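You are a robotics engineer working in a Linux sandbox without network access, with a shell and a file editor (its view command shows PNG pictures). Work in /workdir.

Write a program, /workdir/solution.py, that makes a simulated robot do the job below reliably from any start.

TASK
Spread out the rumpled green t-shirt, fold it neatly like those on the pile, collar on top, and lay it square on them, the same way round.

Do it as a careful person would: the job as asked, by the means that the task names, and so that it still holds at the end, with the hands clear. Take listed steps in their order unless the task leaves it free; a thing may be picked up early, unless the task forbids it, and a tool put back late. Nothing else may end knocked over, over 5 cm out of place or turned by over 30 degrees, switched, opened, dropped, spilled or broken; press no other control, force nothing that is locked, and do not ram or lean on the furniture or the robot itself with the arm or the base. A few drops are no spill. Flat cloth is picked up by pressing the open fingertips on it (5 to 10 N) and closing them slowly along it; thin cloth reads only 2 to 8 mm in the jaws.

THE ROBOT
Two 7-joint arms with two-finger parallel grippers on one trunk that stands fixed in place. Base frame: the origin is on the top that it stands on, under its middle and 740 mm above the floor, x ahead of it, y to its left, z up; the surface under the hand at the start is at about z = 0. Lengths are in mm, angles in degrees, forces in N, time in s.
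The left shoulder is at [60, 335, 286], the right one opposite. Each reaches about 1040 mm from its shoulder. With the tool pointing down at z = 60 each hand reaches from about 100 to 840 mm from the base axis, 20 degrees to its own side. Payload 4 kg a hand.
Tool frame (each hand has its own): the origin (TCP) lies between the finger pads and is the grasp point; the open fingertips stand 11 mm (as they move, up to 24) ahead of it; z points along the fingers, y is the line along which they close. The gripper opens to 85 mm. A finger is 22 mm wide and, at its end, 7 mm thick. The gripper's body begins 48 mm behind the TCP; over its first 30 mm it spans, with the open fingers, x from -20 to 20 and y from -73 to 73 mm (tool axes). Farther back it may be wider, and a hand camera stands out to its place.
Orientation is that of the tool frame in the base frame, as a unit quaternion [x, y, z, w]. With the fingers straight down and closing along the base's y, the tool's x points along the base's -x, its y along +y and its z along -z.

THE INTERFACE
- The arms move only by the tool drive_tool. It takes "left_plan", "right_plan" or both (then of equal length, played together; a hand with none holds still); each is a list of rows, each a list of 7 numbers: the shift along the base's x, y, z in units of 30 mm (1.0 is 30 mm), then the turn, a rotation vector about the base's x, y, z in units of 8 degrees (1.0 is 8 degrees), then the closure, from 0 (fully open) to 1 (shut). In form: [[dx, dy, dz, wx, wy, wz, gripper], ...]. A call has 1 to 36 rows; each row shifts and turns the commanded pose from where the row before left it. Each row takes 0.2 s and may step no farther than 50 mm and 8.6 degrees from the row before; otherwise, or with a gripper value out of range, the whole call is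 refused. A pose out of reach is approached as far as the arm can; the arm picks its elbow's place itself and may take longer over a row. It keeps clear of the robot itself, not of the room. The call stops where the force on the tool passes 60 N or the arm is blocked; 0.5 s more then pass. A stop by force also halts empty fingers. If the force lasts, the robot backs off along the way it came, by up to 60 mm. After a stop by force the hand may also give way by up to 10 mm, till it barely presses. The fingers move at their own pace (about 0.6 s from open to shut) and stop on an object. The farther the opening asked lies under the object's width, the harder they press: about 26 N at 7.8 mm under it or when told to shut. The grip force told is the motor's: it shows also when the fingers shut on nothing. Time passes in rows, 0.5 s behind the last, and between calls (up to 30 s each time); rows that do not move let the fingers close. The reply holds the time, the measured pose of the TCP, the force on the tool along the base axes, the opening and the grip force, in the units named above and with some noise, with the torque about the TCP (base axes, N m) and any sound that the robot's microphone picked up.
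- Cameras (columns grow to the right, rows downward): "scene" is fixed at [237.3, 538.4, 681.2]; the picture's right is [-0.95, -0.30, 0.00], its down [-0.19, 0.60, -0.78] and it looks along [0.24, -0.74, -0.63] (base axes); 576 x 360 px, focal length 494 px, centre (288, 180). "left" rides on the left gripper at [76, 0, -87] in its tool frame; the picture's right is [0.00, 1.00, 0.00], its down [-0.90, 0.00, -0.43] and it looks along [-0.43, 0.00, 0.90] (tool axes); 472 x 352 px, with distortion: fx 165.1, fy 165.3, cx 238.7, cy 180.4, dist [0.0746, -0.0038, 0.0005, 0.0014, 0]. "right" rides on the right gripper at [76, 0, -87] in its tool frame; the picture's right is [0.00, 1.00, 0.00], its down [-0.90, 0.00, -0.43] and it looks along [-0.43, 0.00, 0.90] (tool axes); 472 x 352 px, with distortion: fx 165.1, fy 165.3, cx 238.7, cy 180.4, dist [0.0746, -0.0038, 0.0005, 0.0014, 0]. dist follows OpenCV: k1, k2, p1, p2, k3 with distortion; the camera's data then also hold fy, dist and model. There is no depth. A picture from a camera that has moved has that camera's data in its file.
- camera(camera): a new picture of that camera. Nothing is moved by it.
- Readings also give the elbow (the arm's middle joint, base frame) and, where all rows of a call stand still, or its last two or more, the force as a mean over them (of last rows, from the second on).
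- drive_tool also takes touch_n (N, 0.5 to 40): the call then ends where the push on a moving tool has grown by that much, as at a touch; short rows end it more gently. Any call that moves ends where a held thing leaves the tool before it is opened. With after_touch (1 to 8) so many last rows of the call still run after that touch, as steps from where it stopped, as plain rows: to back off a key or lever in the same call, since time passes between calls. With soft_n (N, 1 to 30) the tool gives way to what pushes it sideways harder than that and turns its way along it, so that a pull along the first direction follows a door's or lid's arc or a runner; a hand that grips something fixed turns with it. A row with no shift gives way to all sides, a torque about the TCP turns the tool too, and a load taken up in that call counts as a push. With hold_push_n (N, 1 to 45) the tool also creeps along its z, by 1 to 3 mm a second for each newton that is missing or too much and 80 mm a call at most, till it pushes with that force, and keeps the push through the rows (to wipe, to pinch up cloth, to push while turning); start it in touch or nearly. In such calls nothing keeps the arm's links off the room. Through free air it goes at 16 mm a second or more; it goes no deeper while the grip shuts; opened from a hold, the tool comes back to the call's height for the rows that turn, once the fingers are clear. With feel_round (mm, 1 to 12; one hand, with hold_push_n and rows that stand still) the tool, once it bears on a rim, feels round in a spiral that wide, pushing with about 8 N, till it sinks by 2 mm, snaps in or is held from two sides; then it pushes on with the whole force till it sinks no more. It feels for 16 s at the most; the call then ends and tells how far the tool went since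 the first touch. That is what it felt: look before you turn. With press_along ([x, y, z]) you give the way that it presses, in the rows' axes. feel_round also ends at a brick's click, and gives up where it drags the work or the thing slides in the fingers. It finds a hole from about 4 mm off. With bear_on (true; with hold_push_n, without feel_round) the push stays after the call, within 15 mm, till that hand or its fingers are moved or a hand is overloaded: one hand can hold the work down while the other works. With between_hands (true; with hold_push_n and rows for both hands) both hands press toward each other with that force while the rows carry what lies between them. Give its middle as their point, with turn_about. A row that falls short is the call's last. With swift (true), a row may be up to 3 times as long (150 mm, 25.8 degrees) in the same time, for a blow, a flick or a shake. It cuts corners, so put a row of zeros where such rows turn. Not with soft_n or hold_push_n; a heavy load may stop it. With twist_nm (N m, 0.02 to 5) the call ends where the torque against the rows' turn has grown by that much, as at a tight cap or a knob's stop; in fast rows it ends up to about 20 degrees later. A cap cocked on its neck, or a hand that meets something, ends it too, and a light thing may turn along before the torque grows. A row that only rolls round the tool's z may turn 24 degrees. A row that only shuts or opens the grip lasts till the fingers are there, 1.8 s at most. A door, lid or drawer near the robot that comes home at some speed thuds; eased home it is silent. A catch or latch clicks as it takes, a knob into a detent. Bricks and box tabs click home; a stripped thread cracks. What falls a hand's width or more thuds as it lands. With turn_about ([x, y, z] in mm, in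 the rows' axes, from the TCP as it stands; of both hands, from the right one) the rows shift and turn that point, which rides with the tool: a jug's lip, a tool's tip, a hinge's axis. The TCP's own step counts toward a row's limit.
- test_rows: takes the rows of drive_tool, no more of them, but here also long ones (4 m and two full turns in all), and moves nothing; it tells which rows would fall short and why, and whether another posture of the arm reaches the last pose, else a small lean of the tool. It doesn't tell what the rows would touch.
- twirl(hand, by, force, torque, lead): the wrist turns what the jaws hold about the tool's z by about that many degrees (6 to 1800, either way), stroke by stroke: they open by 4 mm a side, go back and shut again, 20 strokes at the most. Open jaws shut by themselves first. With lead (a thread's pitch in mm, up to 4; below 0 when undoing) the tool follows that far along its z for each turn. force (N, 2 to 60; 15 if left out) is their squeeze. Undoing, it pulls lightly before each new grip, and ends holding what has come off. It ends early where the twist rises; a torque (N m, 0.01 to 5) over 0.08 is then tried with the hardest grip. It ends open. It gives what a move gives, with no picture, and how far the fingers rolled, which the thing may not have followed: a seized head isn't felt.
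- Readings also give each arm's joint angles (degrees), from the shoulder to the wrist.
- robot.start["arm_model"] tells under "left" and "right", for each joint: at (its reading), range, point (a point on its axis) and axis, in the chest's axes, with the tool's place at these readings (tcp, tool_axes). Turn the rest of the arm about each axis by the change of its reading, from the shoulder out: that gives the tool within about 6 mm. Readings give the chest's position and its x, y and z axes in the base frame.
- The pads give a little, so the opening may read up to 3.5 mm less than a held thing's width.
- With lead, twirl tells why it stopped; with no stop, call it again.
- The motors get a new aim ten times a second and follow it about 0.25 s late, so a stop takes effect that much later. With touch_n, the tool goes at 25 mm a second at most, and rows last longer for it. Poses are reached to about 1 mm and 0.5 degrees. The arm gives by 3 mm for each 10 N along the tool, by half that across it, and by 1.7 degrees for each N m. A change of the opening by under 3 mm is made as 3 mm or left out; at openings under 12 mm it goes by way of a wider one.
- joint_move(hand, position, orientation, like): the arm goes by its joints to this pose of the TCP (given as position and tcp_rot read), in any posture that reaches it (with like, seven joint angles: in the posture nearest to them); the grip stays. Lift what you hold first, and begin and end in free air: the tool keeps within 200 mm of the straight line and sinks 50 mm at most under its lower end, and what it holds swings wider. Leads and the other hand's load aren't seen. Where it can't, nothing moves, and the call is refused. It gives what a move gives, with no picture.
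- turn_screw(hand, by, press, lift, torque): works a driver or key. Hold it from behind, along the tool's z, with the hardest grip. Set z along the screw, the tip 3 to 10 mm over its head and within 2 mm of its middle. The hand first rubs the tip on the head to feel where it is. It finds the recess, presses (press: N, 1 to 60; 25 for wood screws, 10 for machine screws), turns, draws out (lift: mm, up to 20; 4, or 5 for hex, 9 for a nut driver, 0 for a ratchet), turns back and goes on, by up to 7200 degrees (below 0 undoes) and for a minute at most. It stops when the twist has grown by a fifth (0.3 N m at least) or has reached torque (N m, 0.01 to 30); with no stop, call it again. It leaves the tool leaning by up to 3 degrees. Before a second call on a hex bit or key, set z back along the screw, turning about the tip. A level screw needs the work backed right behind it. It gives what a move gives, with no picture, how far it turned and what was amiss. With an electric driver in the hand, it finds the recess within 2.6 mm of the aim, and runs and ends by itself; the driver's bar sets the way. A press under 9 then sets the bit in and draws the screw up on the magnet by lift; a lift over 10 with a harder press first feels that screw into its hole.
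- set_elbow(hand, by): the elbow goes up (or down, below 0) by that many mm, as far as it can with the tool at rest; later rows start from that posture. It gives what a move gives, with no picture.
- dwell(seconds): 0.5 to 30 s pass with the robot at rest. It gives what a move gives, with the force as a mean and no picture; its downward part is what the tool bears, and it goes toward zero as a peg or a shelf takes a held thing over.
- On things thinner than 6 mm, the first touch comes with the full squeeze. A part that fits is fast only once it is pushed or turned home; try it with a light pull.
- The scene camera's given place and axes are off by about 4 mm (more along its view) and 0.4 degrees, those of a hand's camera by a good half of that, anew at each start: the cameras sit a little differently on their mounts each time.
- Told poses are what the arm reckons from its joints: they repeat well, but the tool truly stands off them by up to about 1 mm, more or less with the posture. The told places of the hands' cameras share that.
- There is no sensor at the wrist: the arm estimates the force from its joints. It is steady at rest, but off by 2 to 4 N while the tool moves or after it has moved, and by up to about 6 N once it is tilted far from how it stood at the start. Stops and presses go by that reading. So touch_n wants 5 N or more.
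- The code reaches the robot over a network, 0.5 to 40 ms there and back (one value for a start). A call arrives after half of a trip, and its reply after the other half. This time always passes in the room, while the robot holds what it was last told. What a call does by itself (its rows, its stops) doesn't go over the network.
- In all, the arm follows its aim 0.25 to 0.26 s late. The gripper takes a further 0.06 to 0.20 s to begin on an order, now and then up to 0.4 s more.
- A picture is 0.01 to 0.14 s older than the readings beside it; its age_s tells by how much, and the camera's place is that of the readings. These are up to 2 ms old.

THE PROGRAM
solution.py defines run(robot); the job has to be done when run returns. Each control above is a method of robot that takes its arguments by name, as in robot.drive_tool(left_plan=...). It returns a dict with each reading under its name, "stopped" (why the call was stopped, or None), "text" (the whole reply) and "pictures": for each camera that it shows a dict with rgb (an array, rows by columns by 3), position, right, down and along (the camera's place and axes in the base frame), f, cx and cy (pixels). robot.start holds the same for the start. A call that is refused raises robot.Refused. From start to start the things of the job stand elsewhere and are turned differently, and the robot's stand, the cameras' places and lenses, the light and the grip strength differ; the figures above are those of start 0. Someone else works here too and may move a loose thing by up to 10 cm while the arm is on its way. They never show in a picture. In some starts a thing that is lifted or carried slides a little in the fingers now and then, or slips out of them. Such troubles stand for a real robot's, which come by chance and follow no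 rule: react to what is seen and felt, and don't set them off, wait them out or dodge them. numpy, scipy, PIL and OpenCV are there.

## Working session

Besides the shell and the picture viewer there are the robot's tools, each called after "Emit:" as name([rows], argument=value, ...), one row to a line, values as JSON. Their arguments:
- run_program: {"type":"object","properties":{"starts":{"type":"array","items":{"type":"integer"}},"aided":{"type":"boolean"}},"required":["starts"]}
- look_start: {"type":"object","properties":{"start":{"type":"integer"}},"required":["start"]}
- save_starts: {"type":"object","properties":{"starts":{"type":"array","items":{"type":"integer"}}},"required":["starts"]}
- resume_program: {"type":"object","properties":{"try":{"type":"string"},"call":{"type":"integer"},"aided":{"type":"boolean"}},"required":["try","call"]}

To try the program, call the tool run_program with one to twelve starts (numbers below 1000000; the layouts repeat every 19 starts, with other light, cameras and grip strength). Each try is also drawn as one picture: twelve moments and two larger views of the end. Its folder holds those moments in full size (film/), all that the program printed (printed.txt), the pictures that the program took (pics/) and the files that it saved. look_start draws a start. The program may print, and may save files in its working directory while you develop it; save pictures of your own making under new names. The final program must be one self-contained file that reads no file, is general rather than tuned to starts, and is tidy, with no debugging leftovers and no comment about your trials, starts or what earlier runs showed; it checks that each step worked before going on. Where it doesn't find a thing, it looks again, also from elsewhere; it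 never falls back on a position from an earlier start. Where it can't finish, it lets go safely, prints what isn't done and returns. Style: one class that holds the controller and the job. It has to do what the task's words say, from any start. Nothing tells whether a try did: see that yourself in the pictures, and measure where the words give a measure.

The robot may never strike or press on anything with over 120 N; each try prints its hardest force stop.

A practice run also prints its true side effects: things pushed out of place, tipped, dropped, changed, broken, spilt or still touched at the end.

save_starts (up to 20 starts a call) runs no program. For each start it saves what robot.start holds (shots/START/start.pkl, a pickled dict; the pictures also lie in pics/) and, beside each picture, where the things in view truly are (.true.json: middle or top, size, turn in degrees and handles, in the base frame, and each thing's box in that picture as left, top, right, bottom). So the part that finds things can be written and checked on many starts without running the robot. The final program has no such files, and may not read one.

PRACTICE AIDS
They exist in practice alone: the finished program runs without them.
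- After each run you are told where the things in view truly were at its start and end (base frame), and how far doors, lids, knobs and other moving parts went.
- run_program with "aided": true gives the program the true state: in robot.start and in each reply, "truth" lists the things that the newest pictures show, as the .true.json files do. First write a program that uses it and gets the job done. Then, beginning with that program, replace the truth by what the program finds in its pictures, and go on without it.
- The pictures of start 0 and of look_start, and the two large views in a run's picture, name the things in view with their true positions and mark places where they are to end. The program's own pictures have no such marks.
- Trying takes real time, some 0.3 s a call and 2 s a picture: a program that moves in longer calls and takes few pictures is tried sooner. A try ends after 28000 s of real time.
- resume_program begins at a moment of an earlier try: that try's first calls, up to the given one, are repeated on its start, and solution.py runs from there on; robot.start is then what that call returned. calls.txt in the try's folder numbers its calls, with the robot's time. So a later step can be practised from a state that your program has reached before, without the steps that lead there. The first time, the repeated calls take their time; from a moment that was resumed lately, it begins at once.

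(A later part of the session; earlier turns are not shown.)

View /workdir/dev/a.png

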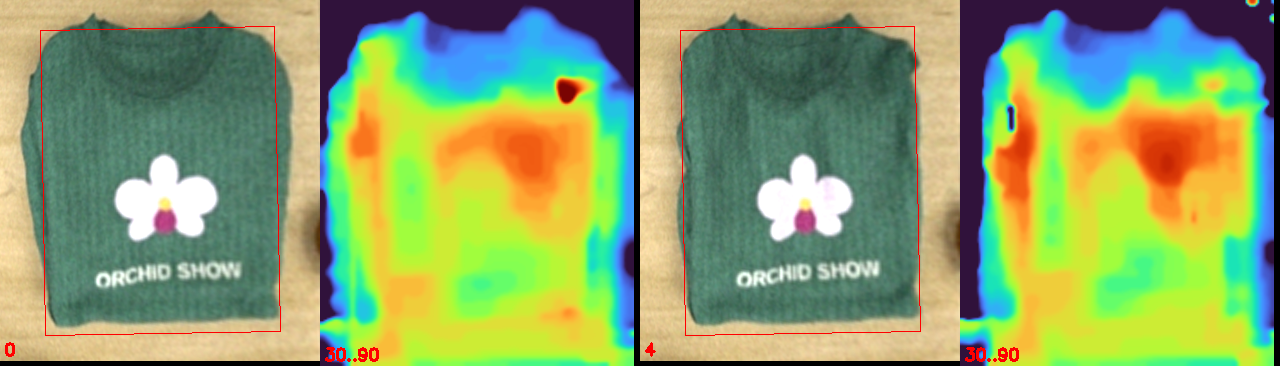

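```bash
cd /workdir/dev; cat -n core.py | sed -n 1,440p
```

```text
     1	"""Spreads a rumpled t-shirt, folds it like those on the pile and lays it on them.
     2	
     3	Points on the table are complex numbers x + iy (mm, base frame). A frame is a pair
     4	(origin, axis); in a shirt's frame the origin lies between the collar points, the real
     5	part runs from the hem toward the collar and the imaginary part across the body.
     6	A hand's pose is [x, y, z, lean x, lean y, yaw, opening].
     7	"""
     8	import itertools
     9	import re
    10	
    11	import cv2
    12	import numpy as np
    13	from scipy import ndimage
    14	from scipy.spatial import cKDTree
    15	from scipy.spatial.transform import Rotation
    16	
    17	HANDS = ('left', 'right')
    18	SIDE = {'left': 1, 'right': -1}
    19	SHOULDER = {'left': 60 + 335j, 'right': 60 - 335j}
    20	POST = -10 + 0j
    21	SHOULDER_Z, UPPER_ARM, FOREARM, WRIST = 286, 420, 314, 310
    22	DOWN = Rotation.from_quat([0, 1, 0, 0])
    23	CAMERA = (76, 0, -87)
    24	KEEP = np.nan
    25	PILE_Z = 28.0
    26	
    27	CELL = 2.0
    28	MAP_X, MAP_Y = np.arange(-20, 860, CELL), np.arange(-860, 680, CELL)
    29	MAP = MAP_X[:, None] + 1j * MAP_Y
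    30	FINGERS = np.array([(0, 270), (126, 234), (165, 198), (191, 198), (191, 235), (174, 281),
    31	                    (308, 281), (291, 235), (291, 197), (317, 197), (356, 234), (472, 270),
    32	                    (472, 352), (0, 352)])
    33	
    34	# Half the outline of a flat t-shirt, from the middle of the collar to that of the hem,
    35	# and how telling each stretch of it is.
    36	OUTLINE = np.array([-27, -21 + 40j, 74j, -18 + 85j, -66 + 205j, -170 + 368j, -299 + 284j,
    37	                    -276 + 228j, -700 + 238j, -700])
    38	TELLING = (3, 3, 3, 1.5, 1.2, 1.2, 1.5, 0.4, 0.3)
    39	BODY, PICTURE, LETTERING = 235, -221, -305
    40	
    41	
    42	class Setback(Exception):
    43	    """A step did not work out."""
    44	
    45	
    46	def heading(degrees):
    47	    return np.exp(1j * np.radians(degrees))
    48	
    49	
    50	def bearing(vector):
    51	    return np.degrees(np.angle(vector))
    52	
    53	
    54	def unit(vector):
    55	    return vector / np.maximum(np.abs(vector), 1e-9)
    56	
    57	
    58	def pairs(points):
    59	    return np.stack([np.real(points), np.imag(points)], -1)
    60	
    61	
    62	def tilt(lean):
    63	    return Rotation.from_rotvec(np.stack([-np.imag(lean), np.real(lean), 0 * np.real(lean)], -1),
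    64	                                degrees=True)
    65	
    66	
    67	def attitude(pose):
    68	    return tilt(complex(*pose[3:5])) * Rotation.from_euler('z', pose[5], degrees=True) * DOWN
    69	
    70	
    71	def angles(turn, near):
    72	    """The lean and the yaw of an orientation, the yaw within half a turn of the one given."""
    73	    up = -turn.apply([0, 0, 1])
    74	    lean = np.degrees(np.arccos(np.clip(up[2], -1, 1))) * unit(complex(*up[:2]))
    75	    yaw = (tilt(lean).inv() * turn * DOWN.inv()).as_rotvec(degrees=True)[2]
    76	    return lean.real, lean.imag, yaw + 360 * round((near - yaw) / 360)
    77	
    78	
    79	class ShirtFolder:
    80	    def __init__(self, robot):
    81	        self.robot = robot
    82	        self.reading = robot.start
    83	        self.aim = {}
    84	        for hand in HANDS:
    85	            self.take_over(hand)
    86	        self.wall = 680.0
    87	        self.pile = None
    88	        self.pile_size = None
    89	        self.folded = set()
    90	
    91	    # ------------------------------------------------------------------ moving
    92	
    93	    def take_over(self, hand):
    94	        """Makes the measured pose the one from which the next move starts."""
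    95	        position = self.reading[hand + '_position']
    96	        if hand in self.aim:
    97	            near, width = self.aim[hand][5:]
    98	        else:
    99	            roll = 165 - self.reading[hand + '_joint angles'][6]
   100	            near = bearing(complex(*position[:2]) - SHOULDER[hand]) + SIDE[hand] * roll
   101	            width = self.reading[hand + '_width']
   102	            width = min(width, 85) if width > 12 else 0
   103	        turn = Rotation.from_quat(self.reading[hand + '_tcp_rot'])
   104	        self.aim[hand] = np.r_[position, angles(turn, near), width]
   105	
   106	    def strain(self, hand, spot, z, turns, clearance):
   107	        """How awkward the arm finds each of these orientations of the tool at a point."""
   108	        up = -turns.apply([0, 0, 1])
   109	        camera = turns.apply(CAMERA)
   110	        wrist = spot + WRIST * (up[:, :2] @ [1, 1j])
   111	        arm = np.c_[pairs(wrist - SHOULDER[hand]), z + WRIST * up[:, 2] - SHOULDER_Z]
   112	        reach = np.linalg.norm(arm, axis=1)
   113	        line = arm / reach[:, None]
   114	        rise = [0, 0, 1] - line * line[:, 2:]
   115	        rise /= np.linalg.norm(rise, axis=1)[:, None] + 1e-9
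   116	        foot = (UPPER_ARM ** 2 - FOREARM ** 2 + reach ** 2) / (2 * reach)
   117	        height = np.sqrt(np.maximum(UPPER_ARM ** 2 - foot ** 2, 0))
   118	        forearm = line * foot[:, None] + rise * height[:, None] - arm
   119	        cosine = np.sum(forearm * up, 1) / np.linalg.norm(forearm, axis=1)
   120	        strains = (270 - abs(wrist - SHOULDER[hand]),
   121	                   reach - 695,
   122	                   5 * (np.degrees(np.arccos(np.clip(cosine, -1, 1))) - 103),
   123	                   190 - abs(wrist - POST),
   124	                   205 - abs(wrist - np.conj(SHOULDER[hand])),
   125	                   2 * (wrist.real + 85 - self.wall),
   126	                   3 * (spot.real + camera[:, 0] + 50 - self.wall),
   127	                   5 * (68 - clearance - camera[:, 2]),
   128	                   1150 * (0.17 - up[:, 2]))
   129	        return 2 * np.maximum(strains, 0).sum(0)
   130	
   131	    def pose(self, hand, spot, z, yaw, wish=0, level=False, width=KEEP):
   132	        """A pose at a point, with the lean nearest to the wish that the arm takes at ease.
   133	
   134	        With level, both fingertips stay at one height.
   135	        """
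   136	        steps = np.arange(-80, 81, 2.5)
   137	        leans = steps[abs(steps) <= 50] if level else (steps[:, None] + 1j * steps).ravel()
   138	        leans = leans * heading(yaw)
   139	        turns = tilt(leans) * attitude([0, 0, 0, 0, 0, yaw])
   140	        cost = abs(leans - wish) + self.strain(hand, spot, z, turns, 24 if level else z)
   141	        return np.array([*pairs(spot), z, *pairs(leans[np.argmin(cost)]), yaw, width])
   142	
   143	    def hinged(self, hand, spot, z, grip, turn, wish):
   144	        """A pose that leans only about the pleat taken in the grip, so that it stays level."""
   145	        leans = np.arange(-75, 76, 2.5) * 1j * heading(grip[5] + turn)
   146	        turns = tilt(leans) * Rotation.from_euler('z', turn, degrees=True) * attitude(grip)
   147	        cost = abs(leans - wish) + self.strain(hand, spot, z, turns, z)
   148	        return np.r_[pairs(spot), z, angles(turns[int(np.argmin(cost))], grip[5] + turn), KEEP]
   149	
   150	    def drive(self, **arguments):
   151	        self.reading = self.robot.drive_tool(**arguments)
   152	        return self.reading['stopped']
   153	
   154	    def tracks(self, way, step, turn):
   155	        """The poses, row by row, through waypoints: dicts of poses by hand, empty to pause."""
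   156	        tracks = {hand: [self.aim[hand]] for hand in HANDS if any(hand in w for w in way)}
   157	        for waypoint in way:
   158	            changes = {hand: np.nan_to_num(waypoint.get(hand, KEEP) - track[-1])
   159	                       for hand, track in tracks.items()}
   160	            count = 1
   161	            for change in changes.values():
   162	                count = max(count, np.linalg.norm(change[:3]) / step,
   163	                            (np.linalg.norm(change[3:5]) + abs(change[5])) / turn)
   164	            count = int(np.ceil(count))
   165	            for hand, track in tracks.items():
   166	                start = track[-1]
   167	                track += [start + changes[hand] * (i + 1) / count for i in range(count)]
   168	        return tracks
   169	
   170	    @staticmethod
   171	    def plans(tracks):
   172	        return {hand + '_plan': [
   173	            np.r_[(b[:3] - a[:3]) / 30,
   174	                  (attitude(b) * attitude(a).inv()).as_rotvec(degrees=True) / 8,
   175	                  np.clip(1 - b[6] / 85, 0, 1)].tolist() for a, b in zip(track, track[1:])]
   176	            for hand, track in tracks.items()}
   177	
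   178	    def feasible(self, way):
   179	        try:
   180	            reply = self.robot.test_rows(**self.plans(self.tracks(way, 2000, 100)))
   181	        except self.robot.Refused:
   182	            return False
   183	        return 'fall short' not in reply['text']
   184	
   185	    def move(self, *way, step=45.0):
   186	        tracks = self.tracks(way, step, 8.2)
   187	        rows = [dict(zip(tracks, poses)) for poses in zip(*tracks.values())][1:]
   188	        while rows:
   189	            rows = rows[self.follow(rows[:36]):]
   190	
   191	    def glide(self, *way, step=30.0):
   192	        """A move that starts and ends gently, so that hanging cloth does not swing."""
   193	        tracks = self.tracks(way, step / 8, 0.7)
   194	        last = len(next(iter(tracks.values()))) - 1
   195	        count = int(np.ceil(last / 8)) + 4
   196	        speeds = np.minimum(np.minimum(np.arange(count) + 1, count - np.arange(count)), 5)
   197	        marks = np.round(np.cumsum(speeds) / speeds.sum() * last).astype(int)
   198	        self.move(*({hand: track[mark] for hand, track in tracks.items()} for mark in marks))
   199	
   200	    def follow(self, rows):
   201	        """Plays one call's worth of rows and returns how many of them are done."""
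   202	        tracks = self.tracks(rows, 48, 8.4)
   203	        held = [hand for hand in tracks if self.aim[hand][6] == rows[-1][hand][6] == 0]
   204	        trouble = self.drive(**self.plans(tracks))
   205	        early = re.search(r'(?:the arm can:|stopped in) row (\d+)', self.reading['text'])
   206	        total = len(next(iter(tracks.values()))) - 1
   207	        row = int(early[1]) if early else total
   208	        if trouble and 'left the tool' in trouble and all(map(self.holds, held)):
   209	            trouble = None
   210	        for hand, track in tracks.items():
   211	            self.aim[hand] = track[row]
   212	            off = np.linalg.norm(track[row][:3] - self.reading[hand + '_position'])
   213	            turn = attitude(track[row]).inv() * Rotation.from_quat(self.reading[hand + '_tcp_rot'])
   214	            if not trouble and (off > 50 or turn.magnitude() > 0.3):
   215	                trouble = f'the {hand} hand fell short of {track[row][:6].round()}'
   216	            if trouble or early:
   217	                self.take_over(hand)
   218	        if trouble:
   219	            raise Setback(trouble)
   220	        return max(row - total + len(rows), 1)
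   221	
   222	    def spot(self, hand):
   223	        return complex(*self.aim[hand][:2])
   224	
   225	    @staticmethod
   226	    def altered(z=KEEP, width=KEEP):
   227	        return np.array([KEEP, KEEP, z, KEEP, KEEP, KEEP, width])
   228	
   229	    def reset_shoulders(self):
   230	        """Brings an arm whose elbow has gone over its shoulder back to the usual posture."""
   231	        for hand in HANDS:
   232	            joints = np.array(self.reading[hand + '_joint angles'])
   233	            if abs(joints[0]) > (60 if joints[1] < 0 else 120):
   234	                joints[[0, 1, 2, 4]] = -10, 20, -35, 10
   235	                try:
   236	                    self.reading = self.robot.joint_move(
   237	                        hand=hand, position=self.aim[hand][:3].tolist(), like=joints.tolist(),
   238	                        orientation=attitude(self.aim[hand]).as_quat().tolist())
   239	                except self.robot.Refused:
   240	                    continue
   241	                self.take_over(hand)
   242	
   243	    def rehearse(self, grips, routes, width, start, hinged=False):
   244	        """Finds a route, and a way round for each hand, that the arms can follow to its end.
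   245	
   246	        A grip is (spot, direction of the pleat, wished lean); a stop of a route gives each
   247	        hand (spot, z, turn since the grip, wished lean). Returns the waypoints: over the grips,
   248	        on them, and those of the route.
   249	        """
   250	        for hand in HANDS:
   251	            if hand not in grips:
   252	                self.move({hand: self.vantage(hand, complex(400, 480 * SIDE[hand]))})
   253	        self.reset_shoulders()
   254	        choices = []
   255	        for hand, (spot, pleat, _) in grips.items():
   256	            turns = [0] + [stop[hand][2] for stop in routes[0]]
   257	            middle = (np.clip(bearing(spot - SHOULDER[hand]), -45, 45) + SIDE[hand] * 160
   258	                      - (min(turns) + max(turns)) / 2)
   259	            yaws = bearing(pleat) + 180 * np.arange(-3, 4)
   260	            backs = np.cos(np.radians(yaws + turns[-1])) < -0.3
   261	            cramped = routes[0][-1][hand][0].real > self.wall - 150
   262	            choices.append(yaws[np.argsort(abs(yaws - middle) + 170 * backs * cramped)[:2]])
   263	        for *choice, route in itertools.product(*choices, routes):
   264	            yaws = dict(zip(grips, choice))
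   265	            down = {hand: self.pose(hand, spot, start, yaws[hand], wish, True,
   266	                                    width[hand] if isinstance(width, dict) else width)
   267	                    for hand, (spot, _, wish) in grips.items()}
   268	            way = [{hand: pose + [0, 0, 85, 0, 0, 0, 0] for hand, pose in down.items()}, down]
   269	            way += [{hand: self.hinged(hand, spot, z, down[hand], turn, wish) if hinged else
   270	                     self.pose(hand, spot, z, yaws[hand] + turn, wish)
   271	                     for hand, (spot, z, turn, wish) in stop.items()} for stop in route]
   272	            if self.feasible(way):
   273	                return way
   274	        raise Setback('the arms cannot follow the route')
   275	
   276	    def pinch(self, above, down, push=9.0):
   277	        """Pinches up cloth, and tries again with a hand that got none."""
   278	        self.move(above, {hand: pose + [0, 0, 12, 0, 0, 0, 0] for hand, pose in down.items()}, down)
   279	        for _ in range(3):
   280	            self.squeeze(down, push)
   281	            down = {hand: pose + [0, 0, 0, 0, 0, 0, 6] for hand, pose in down.items()
   282	                    if not self.holds(hand, 1.4)}
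   283	            if not down:
   284	                return
   285	            self.move({hand: self.altered(z=pose[2] + 8) for hand, pose in down.items()},
   286	                      {hand: pose + [0, 0, 8, 0, 0, 0, 0] for hand, pose in down.items()}, down)
   287	        raise Setback('the fingers get no cloth')
   288	
   289	    def press(self, hands, push):
   290	        """Lets the open fingertips sink onto the cloth till they bear on it."""
   291	        for _ in range(6):
   292	            before = {hand: self.reading[hand + '_position'][2] for hand in hands}
   293	            stopped = self.drive(hold_push_n=push, press_along=[0, 0, -1], **{
   294	                hand + '_plan': [[0] * 6 + [1 - self.aim[hand][6] / 85]] * 6 for hand in hands})
   295	            if stopped or all(self.reading[hand + '_contact_force'][2] > push - 1.5
   296	                              or before[hand] - self.reading[hand + '_position'][2] < 1
   297	                              for hand in hands):
   298	                break
   299	
   300	    def squeeze(self, hands, push):
   301	        self.press(hands, push)
   302	        plans = {}
   303	        for hand in hands:
   304	            closures = np.linspace(1 - self.aim[hand][6] / 85, 1, 7).tolist() + [1]
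   305	            plans[hand + '_plan'] = [[0] * 6 + [value] for value in closures]
   306	        stopped = self.drive(**plans, hold_push_n=push, press_along=[0, 0, -1])
   307	        for hand in hands:
   308	            self.aim[hand][6] = 0
   309	            self.take_over(hand)
   310	            self.aim[hand][2] -= 0 if stopped else 2
   311	        if stopped:
   312	            self.move({hand: self.altered(width=0) for hand in hands}, {})
   313	
   314	    def holds(self, hand, least=0.9):
   315	        return self.aim[hand][6] == 0 and least < self.reading[hand + '_width'] < 25
   316	
   317	    def release(self, hands=HANDS, width=36.0):
   318	        self.move({hand: self.altered(width=width) for hand in hands}, {},
   319	                  {hand: self.altered(z=self.aim[hand][2] + 100) for hand in hands})
   320	
   321	    # ------------------------------------------------------------------ seeing
   322	
   323	    @staticmethod
   324	    def pixels(picture, spots, z):
   325	        ray = np.dstack([spots.real, spots.imag, np.full(spots.shape, z)]) - picture['position']
   326	        depth = np.maximum(ray @ picture['along'], 1e-3)
   327	        x, y = ray @ picture['right'] / depth, ray @ picture['down'] / depth
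   328	        k1, k2, p1, p2, k3 = picture['dist']
   329	        r2 = np.minimum(x * x + y * y, 4)
   330	        radial = 1 + r2 * (k1 + r2 * (k2 + r2 * k3))
   331	        u = picture['f'] * (x * radial + 2 * p1 * x * y + p2 * (r2 + 2 * x * x)) + picture['cx']
   332	        v = picture['fy'] * (y * radial + p1 * (r2 + 2 * y * y) + 2 * p2 * x * y) + picture['cy']
   333	        return (np.where(r2 < 4, u, -9).astype(np.float32),
   334	                np.where(r2 < 4, v, -9).astype(np.float32))
   335	
   336	    def chart(self, pictures, z=4.0):
   337	        """Maps of green cloth, bare wood and pale things, each cell from its nearest camera."""
   338	        nearest = np.full(MAP.shape, np.inf)
   339	        green, wood, pale = (np.zeros(MAP.shape, bool) for _ in range(3))
   340	        for picture in pictures:
   341	            u, v = self.pixels(picture, MAP, z)
   342	            free = np.ones(picture['rgb'].shape[:2], np.uint8)
   343	            cv2.fillPoly(free, [FINGERS], 0)
   344	            seen = cv2.remap(free, u, v, cv2.INTER_NEAREST) > 0
   345	            rgb = cv2.remap(picture['rgb'].astype(np.float32), u, v, cv2.INTER_LINEAR)
   346	            r, g, b = cv2.split(cv2.GaussianBlur(rgb, (0, 0), 0.8) + 1)
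   347	            greenness, warmth = (g - r) / (g + r), (r - b) / (r + b)
   348	            table = seen & (MAP.real > 100) & (MAP.real < 650)
   349	            bare = table & (warmth > np.percentile(warmth[table], 85))
   350	            bright = np.median(g[bare])
   351	            greenness -= np.median(greenness[bare])
   352	            warmth -= np.median(warmth[bare])
   353	            distance = np.where(seen, abs(MAP - complex(*picture['position'][:2])), np.inf)
   354	            better = distance < nearest
   355	            nearest[better] = distance[better]
   356	            green[better] = ((greenness > 0.125) & (g > 0.15 * bright))[better]
   357	            wood[better] = ((greenness < 0.125) & (warmth > -0.12))[better]
   358	            pale[better] = ((greenness < 0.125) & (warmth < -0.12) & (r > 0.7 * bright))[better]
   359	        return green, wood, pale, np.isfinite(nearest)
   360	
   361	    @staticmethod
   362	    def blobs(green):
   363	        """The large patches of cloth, with the print filled in, the largest first."""
   364	        labels, _ = ndimage.label(ndimage.binary_opening(green, iterations=2))
   365	        areas = np.bincount(labels.ravel())[1:] * CELL ** 2
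   366	        return [ndimage.binary_fill_holes(labels == i + 1)
   367	                for i in np.argsort(-areas) if areas[i] > 15000]
   368	
   369	    @staticmethod
   370	    def border(mask):
   371	        """Points round a patch, anticlockwise and about 5 mm apart, with outward normals."""
   372	        contours, _ = cv2.findContours(mask.astype(np.uint8), cv2.RETR_EXTERNAL,
   373	                                       cv2.CHAIN_APPROX_NONE)
   374	        cells = max(contours, key=len)[:, 0]
   375	        points = ndimage.gaussian_filter1d(pairs(MAP[cells[:, 1], cells[:, 0]]), 1.5, 0,
   376	                                           mode='wrap') @ [1, 1j]
   377	        if np.sum((np.conj(points) * np.roll(points, -1)).imag) < 0:
   378	            points = points[::-1]
   379	        normals = -1j * unit(np.roll(points, -3) - np.roll(points, 3))
   380	        return (points + normals * CELL / 2)[::2], normals[::2]
   381	
   382	    @staticmethod
   383	    def pattern():
   384	        """Points along the outline of a flat t-shirt, their normals and their weights."""
   385	        half = [(a + (b - a) * t, -1j * unit(b - a), weight)
   386	                for a, b, weight in zip(OUTLINE, OUTLINE[1:], TELLING)
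   387	                for t in np.arange(3, abs(b - a), 6) / abs(b - a)]
   388	        points, normals, weights = (np.array(column) for column in zip(*half))
   389	        return (np.r_[points, points.conj()], np.r_[normals, normals.conj()],
   390	                np.r_[weights, weights])
   391	
   392	    def match(self, border, frame, slack):
   393	        """For each point of the pattern its nearest border point, and whether they agree."""
   394	        points, normals, _ = self.pattern()
   395	        distance, index = cKDTree(pairs(border[0])).query(pairs(frame[0] + frame[1] * points))
   396	        facing = (border[1][index] * np.conj(frame[1] * normals)).real
   397	        return index, (distance < slack) & (facing > 0.85)
   398	
   399	    def fit_shirt(self, border, turns):
   400	        """The frame in which a flat t-shirt agrees best with the border, and that agreement."""
   401	        points, normals, weights = self.pattern()
   402	        guesses = []
   403	        for axis in heading(turns):
   404	            seen, own = np.nonzero((border[1][:, None] * np.conj(axis * normals)).real > 0.95)
   405	            origins = border[0][seen] - axis * points[own]
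   406	            votes, xs, ys = np.histogram2d(origins.real, origins.imag, 200, [(-1000, 1400)] * 2,
   407	                                           weights=weights[own])
   408	            votes = ndimage.gaussian_filter(votes, 0.7)
   409	            i, j = np.unravel_index(votes.argmax(), votes.shape)
   410	            guesses.append((votes[i, j], complex(xs[i] + 6, ys[j] + 6), axis))
   411	        fits = []
   412	        for _, origin, axis in sorted(guesses, key=lambda guess: -guess[0])[:12]:
   413	            for slack in (25, 18, 14, 10, 10):
   414	                index, agree = self.match(border, (origin, axis), slack)
   415	                arm, normal = axis * points[agree], axis * normals[agree]
   416	                gap = ((border[0][index[agree]] - origin - arm) * normal.conj()).real
   417	                slopes = np.c_[pairs(normal), (1j * arm * normal.conj()).real / 200]
   418	                weighted = slopes.T * weights[agree]
   419	                dx, dy, turn = np.linalg.solve(weighted @ slopes + np.eye(3), weighted @ gap)
   420	                origin, axis = origin + complex(dx, dy), axis * np.exp(1j * turn / 200)
   421	            agree = self.match(border, (origin, axis), 8)[1]
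   422	            fits.append((weights[agree].sum() / weights.sum(), (origin, axis)))
   423	        return max(fits, key=lambda fit: fit[0])
   424	
   425	    def photograph(self, hands=HANDS):
   426	        return [self.robot.camera(camera=hand)['pictures'][hand] for hand in hands]
   427	
   428	    @staticmethod
   429	    def vantage(hand, spot):
   430	        return np.array([*pairs(spot), 430, 6, 0, 90 * SIDE[hand], 85])
   431	
   432	    def look_from(self, spots):
   433	        self.move({hand: self.vantage(hand, spot) for hand, spot in spots.items()})
   434	        return self.photograph(spots)
   435	
   436	    def survey(self, y=55.0):
   437	        return self.look_from({hand: complex(425, y + 190 * SIDE[hand]) for hand in HANDS})
   438	
   439	    def look_round(self):
   440	        """Finds the wall behind the table and the pile on it."""
```

```bash
cd /workdir/dev; cat -n core.py | sed -n 440,860p
```

```text
   440	        """Finds the wall behind the table and the pile on it."""
   441	        pictures = self.look_from({hand: complex(425, 480 * SIDE[hand]) for hand in HANDS})
   442	        pictures += self.survey()
   443	        green, wood, _, _ = self.chart(pictures, 0.0)
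   444	        top = ndimage.binary_closing(green | wood, iterations=3)[:, abs(MAP_Y) < 300]
   445	        self.wall = np.median(MAP_X[np.argmin(top | (MAP_X < 450)[:, None], axis=0)])
   446	        self.find_pile(pictures)
   447	        return pictures[2:]
   448	
   449	    def find_pile(self, pictures):
   450	        """Of the patches that show a print, the pile is the one most like a squat rectangle."""
   451	        green, _, pale, _ = self.chart(pictures, PILE_Z)
   452	        boxes = [self.box(mask) for mask in self.blobs(green)
   453	                 if (mask & pale).sum() * CELL ** 2 > 2000]
   454	        boxes = [box for box in boxes if box[2] > 0.85 and box[1].real < 1.6 * box[1].imag]
   455	        if not boxes:
   456	            raise Setback('the pile is not in view')
   457	        self.pile, self.pile_size, _ = max(boxes, key=lambda box: box[2])
   458	
   459	    def box(self, mask):
   460	        """The frame (middle, toward the collar), size and fill of a folded shirt."""
   461	        points, normals = self.border(mask)
   462	        _, (first, second), angle = cv2.minAreaRect(pairs(points).astype(np.float32))
   463	        axis = heading(angle if first > second else angle + 90)
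   464	        for _ in range(3):
   465	            own, facing = (points - points.mean()) / axis, normals / axis
   466	            straight = [facing.imag > 0.9, facing.imag < -0.9]
   467	            axis *= np.exp(1j * np.mean([np.polyfit(own[s].real, own[s].imag, 1)[0]
   468	                                         for s in straight]))
   469	        own = points / axis
   470	        cells = (MAP[mask] / axis).real
   471	        if (cells > own.real.max() - 25).sum() > (cells < own.real.min() + 25).sum():
   472	            axis, own = -axis, -own
   473	        high = complex(own.real.max(), np.percentile(own.imag, 97))
   474	        low = complex(np.percentile(own.real, 3), np.percentile(own.imag, 3))
   475	        size = high - low
   476	        fill = mask.sum() * CELL ** 2 / (np.ptp(own.real) * np.ptp(own.imag))
   477	        return (axis * (high + low) / 2, axis), size, fill
   478	
   479	    def off_pile(self, spots):
   480	        """How far points lie outside the pile."""
   481	        own = (spots - self.pile[0]) / self.pile[1]
   482	        return np.maximum(abs(own.real) - self.pile_size.real / 2,
   483	                          abs(own.imag) - self.pile_size.imag / 2)
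   484	
   485	    def see_shirt(self, pictures, z=4.0):
   486	        """The masks of the loose shirt and of the print that shows on it."""
   487	        green, _, pale, _ = self.chart(pictures, z)
   488	        blobs = self.blobs(green & (self.off_pile(MAP) > 18))
   489	        if not blobs:
   490	            raise Setback('the shirt is not in view')
   491	        return blobs[0], blobs[0] & pale
   492	
   493	    @staticmethod
   494	    def depth(mask, spots):
   495	        """How far inside the mask points lie; below zero outside it."""
   496	        signed = ndimage.distance_transform_edt(mask) - ndimage.distance_transform_edt(~mask)
   497	        cells = pairs(np.atleast_1d(spots) - MAP[0, 0]).T / CELL
   498	        return CELL * ndimage.map_coordinates(signed, cells, order=1, mode='nearest')
   499	
   500	    # --------------------------------------------------------------- spreading
   501	
   502	    tries = (300, 270, 240, 205, 175, 145, 125)
   503	
   504	    def shoulder_grip(self, mask, border, frame, side):
   505	        """A place to hold one shoulder: (spot, outward direction, place on the flat shirt)."""
   506	        def mirrored(point):
   507	            return complex(point.real, side * point.imag)
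   508	
   509	        origin, axis = frame
   510	        for across in self.tries:
   511	            a, b = OUTLINE[4:6] if across > OUTLINE[4].imag else OUTLINE[3:5]
   512	            along = unit(b - a)
   513	            edge = a + along * (across - a.imag) / along.imag
   514	            stretch = [origin + axis * mirrored(edge + along * d) for d in (-20, 0, 20)]
   515	            own = mirrored(edge + 1j * along * (self.rw / 2 + 16))
   516	            if np.all(abs(self.depth(mask, stretch)) < 12):
   517	                shift = self.depth(mask, stretch[1])[0] * -1j * along
   518	                return origin + axis * (own + mirrored(shift)), axis * mirrored(along), own
   519	        own = mirrored(self.flap_own)
   520	        spot, outward = self.folded_over(border, frame, own, mirrored(unit(OUTLINE[4] - OUTLINE[3])))
   521	        return spot, outward, own
   522	
   523	    flap_own = -62 + 165j
   524	
   525	    def crease(self, border, frame, side):
   526	        """The line, (point, direction), along which one shoulder is folded over the chest."""
   527	        own = (border[0] - frame[0]) / frame[1]
   528	        on = (side * (border[1] / frame[1]).imag > 0.6) & (own.real < -45) & (own.real > -230)
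   529	        on &= side * own.imag > 0
   530	        if on.sum() < 10:
   531	            raise Setback('the fold at the shoulder does not show')
   532	        dx, dy, x, y = cv2.fitLine(pairs(border[0][on]).astype(np.float32), cv2.DIST_HUBER, 0,
   533	                                   0.01, 0.01).ravel()
   534	        return complex(x, y), complex(dx, dy)
   535	
   536	    def folded_over(self, border, frame, own, direction):
   537	        """Where a place on the flat shirt, and a direction there, lie on the folded flap."""
   538	        point, along = self.crease(border, frame, np.sign(own.imag))
   539	        flat = (frame[0] + frame[1] * own - point) / along
   540	        across = -np.sign(flat.imag) * max(abs(flat.imag) - self.roll, 35)
   541	        return point + along * complex(flat.real, across), along ** 2 * np.conj(frame[1] * direction)
   542	
   543	    roll = 18
   544	
   545	    twist = {'left': (0, -36, -36, -36, -25), 'right': (0,) * 5}
   546	
   547	    def lane(self):
   548	        """The frame in which the shirt's body is clear of the wall and the pile."""
   549	        edge = self.pile[0].imag + self.pile_size.imag / 2
   550	        return complex(self.wall - 12, max(edge + OUTLINE[-2].imag + 50, 0)), 1 + 0j
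   551	
   552	    def check_hold(self, hands=HANDS):
   553	        for hand in hands:
   554	            if not self.holds(hand):
   555	                raise Setback(f'the {hand} hand has lost the cloth')
   556	
   557	    def stretch(self, most):
   558	        """Draws the hands apart till the cloth is taut; returns their distance across."""
   559	        apart = unit(self.spot('left') - self.spot('right'))
   560	        rows = int(np.ceil(most / 5))
   561	        if rows > 0:
   562	            step = apart * most / rows / 30
   563	            self.drive(touch_n=6, **{
   564	                hand + '_plan': [[*pairs(SIDE[hand] * step).tolist(), 0, 0, 0, 0, 1]] * rows
   565	                for hand in HANDS})
   566	            for hand in HANDS:
   567	                self.take_over(hand)
   568	        return abs(self.spot('left') - self.spot('right'))
   569	
   570	    taut = 1.04
   571	    rw = 44
   572	    lw = 40
   573	    skew = 0
   574	
   575	    def hang_and_lay(self, grips):
   576	        """Lifts the shirt by its shoulders and lays it down from the robot toward the wall."""
   577	        origin, axis = self.lane()
   578	        (left, _, own_left), (right, _, own_right) = grips.values()
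   579	        between, own = own_left - own_right, (own_left + own_right) / 2
   580	        span = complex(between.real, abs(between.imag) * self.taut)
   581	        loose = unit(span) * min(abs(left - right), abs(span) - 30)
   582	        goal = origin + axis * complex(own.real, np.sign(between.imag) * own.imag)
   583	        high = min(own.real - OUTLINE[-1].real + 75, 700)
   584	        turns = {hand: bearing(1j * axis * SIDE[hand] / grips[hand][1]) for hand in HANDS}
   585	
   586	        def abreast(x, z, span=span, upright=1.0, twist=1, out=6):
   587	            middle = goal + axis * (x - goal.real) / axis.real
   588	            stop = {}
   589	            for hand, side in SIDE.items():
   590	                spot = middle + side * axis * (span - span.real * upright) / 2
   591	                floor = PILE_Z + 50 if self.off_pile(spot) < 55 else 0
   592	                stop[hand] = (spot, max(z + side * span.real * upright / 2, floor),
   593	                              turns[hand] - side * self.twist[hand][twist], 1j * side * out)
   594	            return stop
   595	
   596	        def route(near, out):
   597	            run = goal.real - near
   598	            stops = [{hand: (spot, 90, 0, 18 * outward + 12j * SIDE[hand])
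   599	                      for hand, (spot, outward, _) in grips.items()},
   600	                     abreast(470, 290, loose, twist=0, out=30), abreast(430, high, out=out),
   601	                     abreast(near, high, out=out), abreast(near, 30 + run, out=out)]
   602	            return stops + [
   603	                abreast(near + run * part, 38 + run * rest, span, *rest_of)
   604	                for part, rest, *rest_of in ((0.33, 0.65, 1, 2, 0.8 * out), (0.68, 0.3, 0.7, 3, 25),
   605	                                             (1, 0, 0, 4, 10))]
   606	
   607	        apart = 18 if abs(left - right) < 230 else 0
   608	        way = self.rehearse({hand: (spot, outward * heading(self.skew * (hand == 'left')), apart * outward)
   609	                             for hand, (spot, outward, _) in grips.items()},
   610	                            [route(80, 65), route(80, 75), route(80, 45), route(115, 70),
   611	                             route(150, 60)], {'left': self.lw, 'right': self.rw}, 33)
   612	        self.pinch(*way[:2], 8)
   613	        self.move(*way[2:4])
   614	        self.check_hold()
   615	        if self.stretch((span.imag - loose.imag) / 2) < 0.9 * span.imag:
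   616	            raise Setback('a hand has caught more than the shoulder')
   617	        self.move(*way[4:6], {}, {}, {}, step=40)
   618	        self.check_hold()
   619	        self.move(*way[6:], step=40)
   620	        self.check_hold()
   621	        self.release()
   622	
   623	    def relay(self, mask):
   624	        border = self.border(mask)
   625	        _, frame = self.fit_shirt(border, np.arange(0, 360, 5))
   626	        found = [self.shoulder_grip(mask, border, frame, side) for side in (1, -1)]
   627	        self.hang_and_lay(dict(zip(HANDS, sorted(found, key=lambda grip: -grip[0].imag))))
   628	
   629	    @staticmethod
   630	    def imprint(pale):
   631	        """The frame of a shirt that lies face up, from the picture and the lettering on it."""
   632	        labels, count = ndimage.label(ndimage.binary_closing(pale, iterations=2))
   633	        areas = np.bincount(labels.ravel())[1:] * CELL ** 2
   634	        if not count or areas.max() < 2500:
   635	            return None
   636	        picture = MAP[ndimage.binary_fill_holes(labels == areas.argmax() + 1)].mean()
   637	        letters = MAP[pale & (labels != areas.argmax() + 1) & (abs(MAP - picture) < 140)]
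   638	        if len(letters) < 40:
   639	            return None
   640	        up = unit(picture - letters.mean())
   641	        axis = up * unit(np.sqrt(-np.mean(((letters - letters.mean()) / up) ** 2)))
   642	        return picture + axis * (((letters.mean() - picture) / axis).real - LETTERING), axis
   643	
   644	    @staticmethod
   645	    def extent(mask, frame, side, lengths):
   646	        """How far the cloth reaches out to one side at these places along the frame."""
   647	        own = (MAP[mask] - frame[0]) / frame[1]
   648	        return np.array([(side * own.imag[abs(own.real - length) < 5]).max(initial=0)
   649	                         for length in lengths])
   650	
   651	    def straightened(self, mask, frame):
   652	        """The frame turned about the print to run down the middle of the body."""
   653	        left, right = (np.median(self.extent(mask, frame, side, (-480, -520, -560)))
   654	                       for side in (1, -1))
   655	        middle = (left - right) / 2
   656	        if max(left, right) > 190:
   657	            middle -= np.sign(middle) * max(2 * BODY - left - right, 0) / 2
   658	        picture = frame[0] + frame[1] * PICTURE
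   659	        axis = frame[1] * unit(complex(520 + PICTURE, -middle))
   660	        return picture - axis * PICTURE, axis
   661	
   662	    def state(self, mask, frame, side):
   663	        """How one side of the shirt lies."""
   664	        body = self.extent(mask, frame, side, np.arange(-560, -340, 20))
   665	        lengths = np.arange(-300, -100, 10)
   666	        sleeve = self.extent(mask, frame, side, lengths)
   667	        if side in self.folded:
   668	            whole = np.r_[body, sleeve]
   669	            return 'folded' if whole.min() > 90 and whole.max() < 200 else 'untidy'
   670	        if body.min() < 170 or body.max() > 285 or sleeve.min() < 130:
   671	            return 'untidy'
   672	        tips = frame[0] + frame[1] * (lengths + 1j * side * sleeve)
   673	        return 'open' if sleeve.max() > 310 or self.off_pile(tips).min() < 25 else 'sleeve in'
   674	
   675	    def swing_out(self, mask, frame, side, width=32):
   676	        """Takes a sleeve that lies along the body by its outer edge and turns it outward."""
   677	        origin, axis = frame
   678	        hand = 'left' if side > 0 else 'right'
   679	
   680	        def at(own):
   681	            return origin + axis * complex(own.real, side * own.imag)
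   682	
   683	        own = (MAP[mask] - origin) / axis
   684	        band = own[(own.real < -190) & (own.real > -262)]
   685	        outer = band[side * band.imag > (side * band.imag).max() - 8]
   686	        grip = complex(np.clip(outer.real.mean(), -250, -205),
   687	                       (side * outer.imag).max() + 5 - width / 2)
   688	        pivot = -82 + 160j
   689	        radius = abs(grip - pivot)
   690	        goal = pivot + (radius + 3) * unit(-172 + 335j - pivot)
   691	        turn = side * bearing((goal - pivot) / (grip - pivot))
   692	        stops = ((grip + 4 + 10j, 65, 0),
   693	                 (pivot + (radius - 8) * unit(grip + goal - 2 * pivot), 70, 0.5), (goal, 40, 1))
   694	        way = self.rehearse({hand: (at(grip), at(grip) - at(pivot), 0)},
   695	                            [[{hand: (at(spot), z, turn * part, 0)} for spot, z, part in stops]],
   696	                            width, 36)
   697	        self.pinch(*way[:2], 8)
   698	        self.move(*way[2:], step=25)
   699	        self.release([hand])
   700	
   701	    # ----------------------------------------------------------------- folding
   702	
   703	    widths = (131, 125)
   704	    rise = 228
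   705	    inward = 203
   706	    extra = 18
   707	
   708	    def fold_under(self, mask, frame, side):
   709	        """Lifts one side by its crease, so that it hangs, and lays it back under the body."""
   710	        origin, axis = frame
   711	        far, near = ('left', 'right') if side > 0 else ('right', 'left')
   712	        cells = (MAP[mask] - origin) / axis
   713	        top = cells.real[abs(side * cells.imag - self.widths[0] - 16) < 4].max()
   714	        hem = cells.real[abs(side * cells.imag - self.widths[1]) < 20].min()
   715	        own = {far: complex(min(top - 16, -62, self.wall - 60 - origin.real), side * self.widths[0]),
   716	               near: complex(max(hem + 35, 125 - origin.real), side * self.widths[1])}
   717	        pull = {far: 0.033 * (own[far] - own[near]), near: 0.033 * (own[near] - own[far])}
   718	        wishes = {far: -10 * axis, near: 10 * axis}
   719	
   720	        def at(inward, z, out, taut, lean):
   721	            return {hand: (origin + axis * (own[hand] + taut * pull[hand] - 1j * side * inward),
   722	                           z, 0, wishes[hand] + 1j * (side * out + SIDE[hand] * lean))
   723	                    for hand in HANDS}
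   724	
   725	        stops = ((10, 60, 0, 0.2), (self.inward, 26 + self.rise, 0, 1), (35, 76, 15, 1),
   726	                 (-self.extra, 38, 25, 1))
   727	        way = self.rehearse({hand: (origin + axis * own[hand], axis, wishes[hand]) for hand in HANDS},
   728	                            [[at(*stop, lean) for stop in stops] for lean in (0, 15, 30)], 40, 33)
   729	        self.pinch(*way[:2])
   730	        self.folded.add(side)
   731	        self.move(*way[2:4], {}, {}, *way[4:], step=30)
   732	        self.check_hold()
   733	        self.release()
   734	
   735	    across = 85
   736	    sw = 55
   737	    slant = 42
   738	
   739	    def stack(self):
   740	        """Lifts the strip by its middle and lays it on the pile, the lower half under."""
   741	        pictures = self.look_from({'left': complex(425, self.lane()[0].imag + 80),
   742	                                   'right': complex(425, self.pile[0].imag)})
   743	        self.find_pile(pictures)
   744	        mask, pale = self.see_shirt(pictures, 10.0)
   745	        frame = self.imprint(pale)
   746	        if not frame:
   747	            raise Setback('the print does not show')
   748	        centre, toward = self.pile
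   749	        size = self.pile_size.real + 12
   750	        lengths = np.arange(-480, -100, 10)
   751	        middles = (self.extent(mask, frame, 1, lengths) - self.extent(mask, frame, -1, lengths)) / 2
   752	        slope, offset = np.polyfit(lengths, middles, 1)
   753	        fold = frame[0] + frame[1] * complex(-size, offset - slope * size)
   754	        axis = frame[1] * unit(complex(1, slope))
   755	        turn, high = bearing(toward / axis), PILE_Z + size + 60
   756	        far = centre + toward * (size / 2 + 14)
   757	        stops = ((fold + axis * 70, 120, 0), (fold + axis * 210, 310, 0),
   758	                 (complex(far.real, fold.imag), high, 0), (far, high, 0),
   759	                 (far - toward * 10, high - 30, 0), (centre + toward * 6, PILE_Z + 32 + size / 2, 0.7),
   760	                 (centre - toward * (size / 2 - 16), PILE_Z + 48, 1))
   761	        leans = {'left': 1j * self.slant, 'right': -8j}
   762	        for across in (self.across, 100, 115):
   763	            grips = {hand: (fold + 1j * axis * side * across, 1j * axis, leans[hand])
   764	                     for hand, side in SIDE.items()}
   765	            routes = [[{hand: (spot + 1j * toward * side * (across + 4), z, turn,
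   766	                               leans[hand] + back * part * (side > 0))
   767	                        for hand, side in SIDE.items()} for spot, z, part in stops]
   768	                      for back in (0, 15, 30, 42)]
   769	            try:
   770	                way = self.rehearse(grips, routes, self.sw, 36)
   771	                break
   772	            except Setback:
   773	                if across == 115:
   774	                    raise
   775	        self.pinch(*way[:2])
   776	        self.move(*way[2:6], {}, {}, {}, {}, step=35)
   777	        self.check_hold()
   778	        self.move(*way[6:], step=30)
   779	        self.check_hold()
   780	        self.release(width=30)
   781	
   782	    def inspect(self):
   783	        """Whether the shirt lies on the pile within its edges, the print the right way up."""
   784	        pictures = self.look_from({'left': complex(425, self.lane()[0].imag + 80),
   785	                                   'right': complex(425, self.pile[0].imag)})
   786	        green, _, pale, _ = self.chart(pictures, PILE_Z + 20)
   787	        patches = self.blobs(green)
   788	        if len(patches) != 1:
   789	            return False
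   790	        frame = self.imprint(patches[0] & pale)
   791	        if not frame:
   792	            return False
   793	        collar = (frame[0] - self.pile[0]) / self.pile[1] - self.pile_size.real / 2
   794	        return (self.off_pile(MAP[patches[0]]).max() < 28 and abs(collar) < 35
   795	                and abs(bearing(frame[1] / self.pile[1])) < 10)
   796	
   797	    # --------------------------------------------------------------------- job
   798	
   799	    def let_go(self):
   800	        """Puts down what the hands hold and lifts them clear."""
   801	        holding = [hand for hand in HANDS if self.aim[hand][6] == 0]
   802	        try:
   803	            if holding:
   804	                self.move({hand: self.altered(z=min(self.aim[hand][2], 110)) for hand in holding})
   805	        except Setback:
   806	            pass
   807	        self.release()
   808	
   809	    def job(self):
   810	        pictures = self.look_round()
   811	        swings = 0
   812	        for _ in range(12):
   813	            try:
   814	                mask, pale = self.see_shirt(pictures or self.survey(self.lane()[0].imag + 10))
   815	                pictures = None
   816	                frame = self.imprint(pale)
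   817	                frame = frame and self.straightened(mask, frame)
   818	                states = {side: self.state(mask, frame, side) if frame else 'untidy'
   819	                          for side in (1, -1)}
   820	                self.note(states, frame)
   821	                tucked = [side for side in states if states[side] == 'sleeve in']
   822	                unfolded = [side for side in states if states[side] != 'folded']
   823	                if 'untidy' in states.values():
   824	                    swings, self.folded = 0, set()
   825	                    self.relay(mask)
   826	                elif tucked and swings < 3:
   827	                    swings += 1
   828	                    self.swing_out(mask, frame, tucked[0])
   829	                elif unfolded:
   830	                    self.fold_under(mask, frame, unfolded[0])
   831	                else:
   832	                    self.stack()
   833	                    return self.inspect()
   834	            except Setback as setback:
   835	                self.complain(setback)
   836	                self.let_go()
   837	        return False
   838	
   839	    def note(self, states, frame):
   840	        pass
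   841	
   842	    def complain(self, setback):
   843	        print(setback)
   844	
   845	
   846	def run(robot):
   847	    folder = ShirtFolder(robot)
   848	    try:
   849	        done = folder.job()
   850	    except Setback as setback:
   851	        print(setback)
   852	        done = False
   853	    print('The shirt lies folded on the pile.' if done else
   854	          'Not done: the shirt does not lie neatly on the pile.')
```

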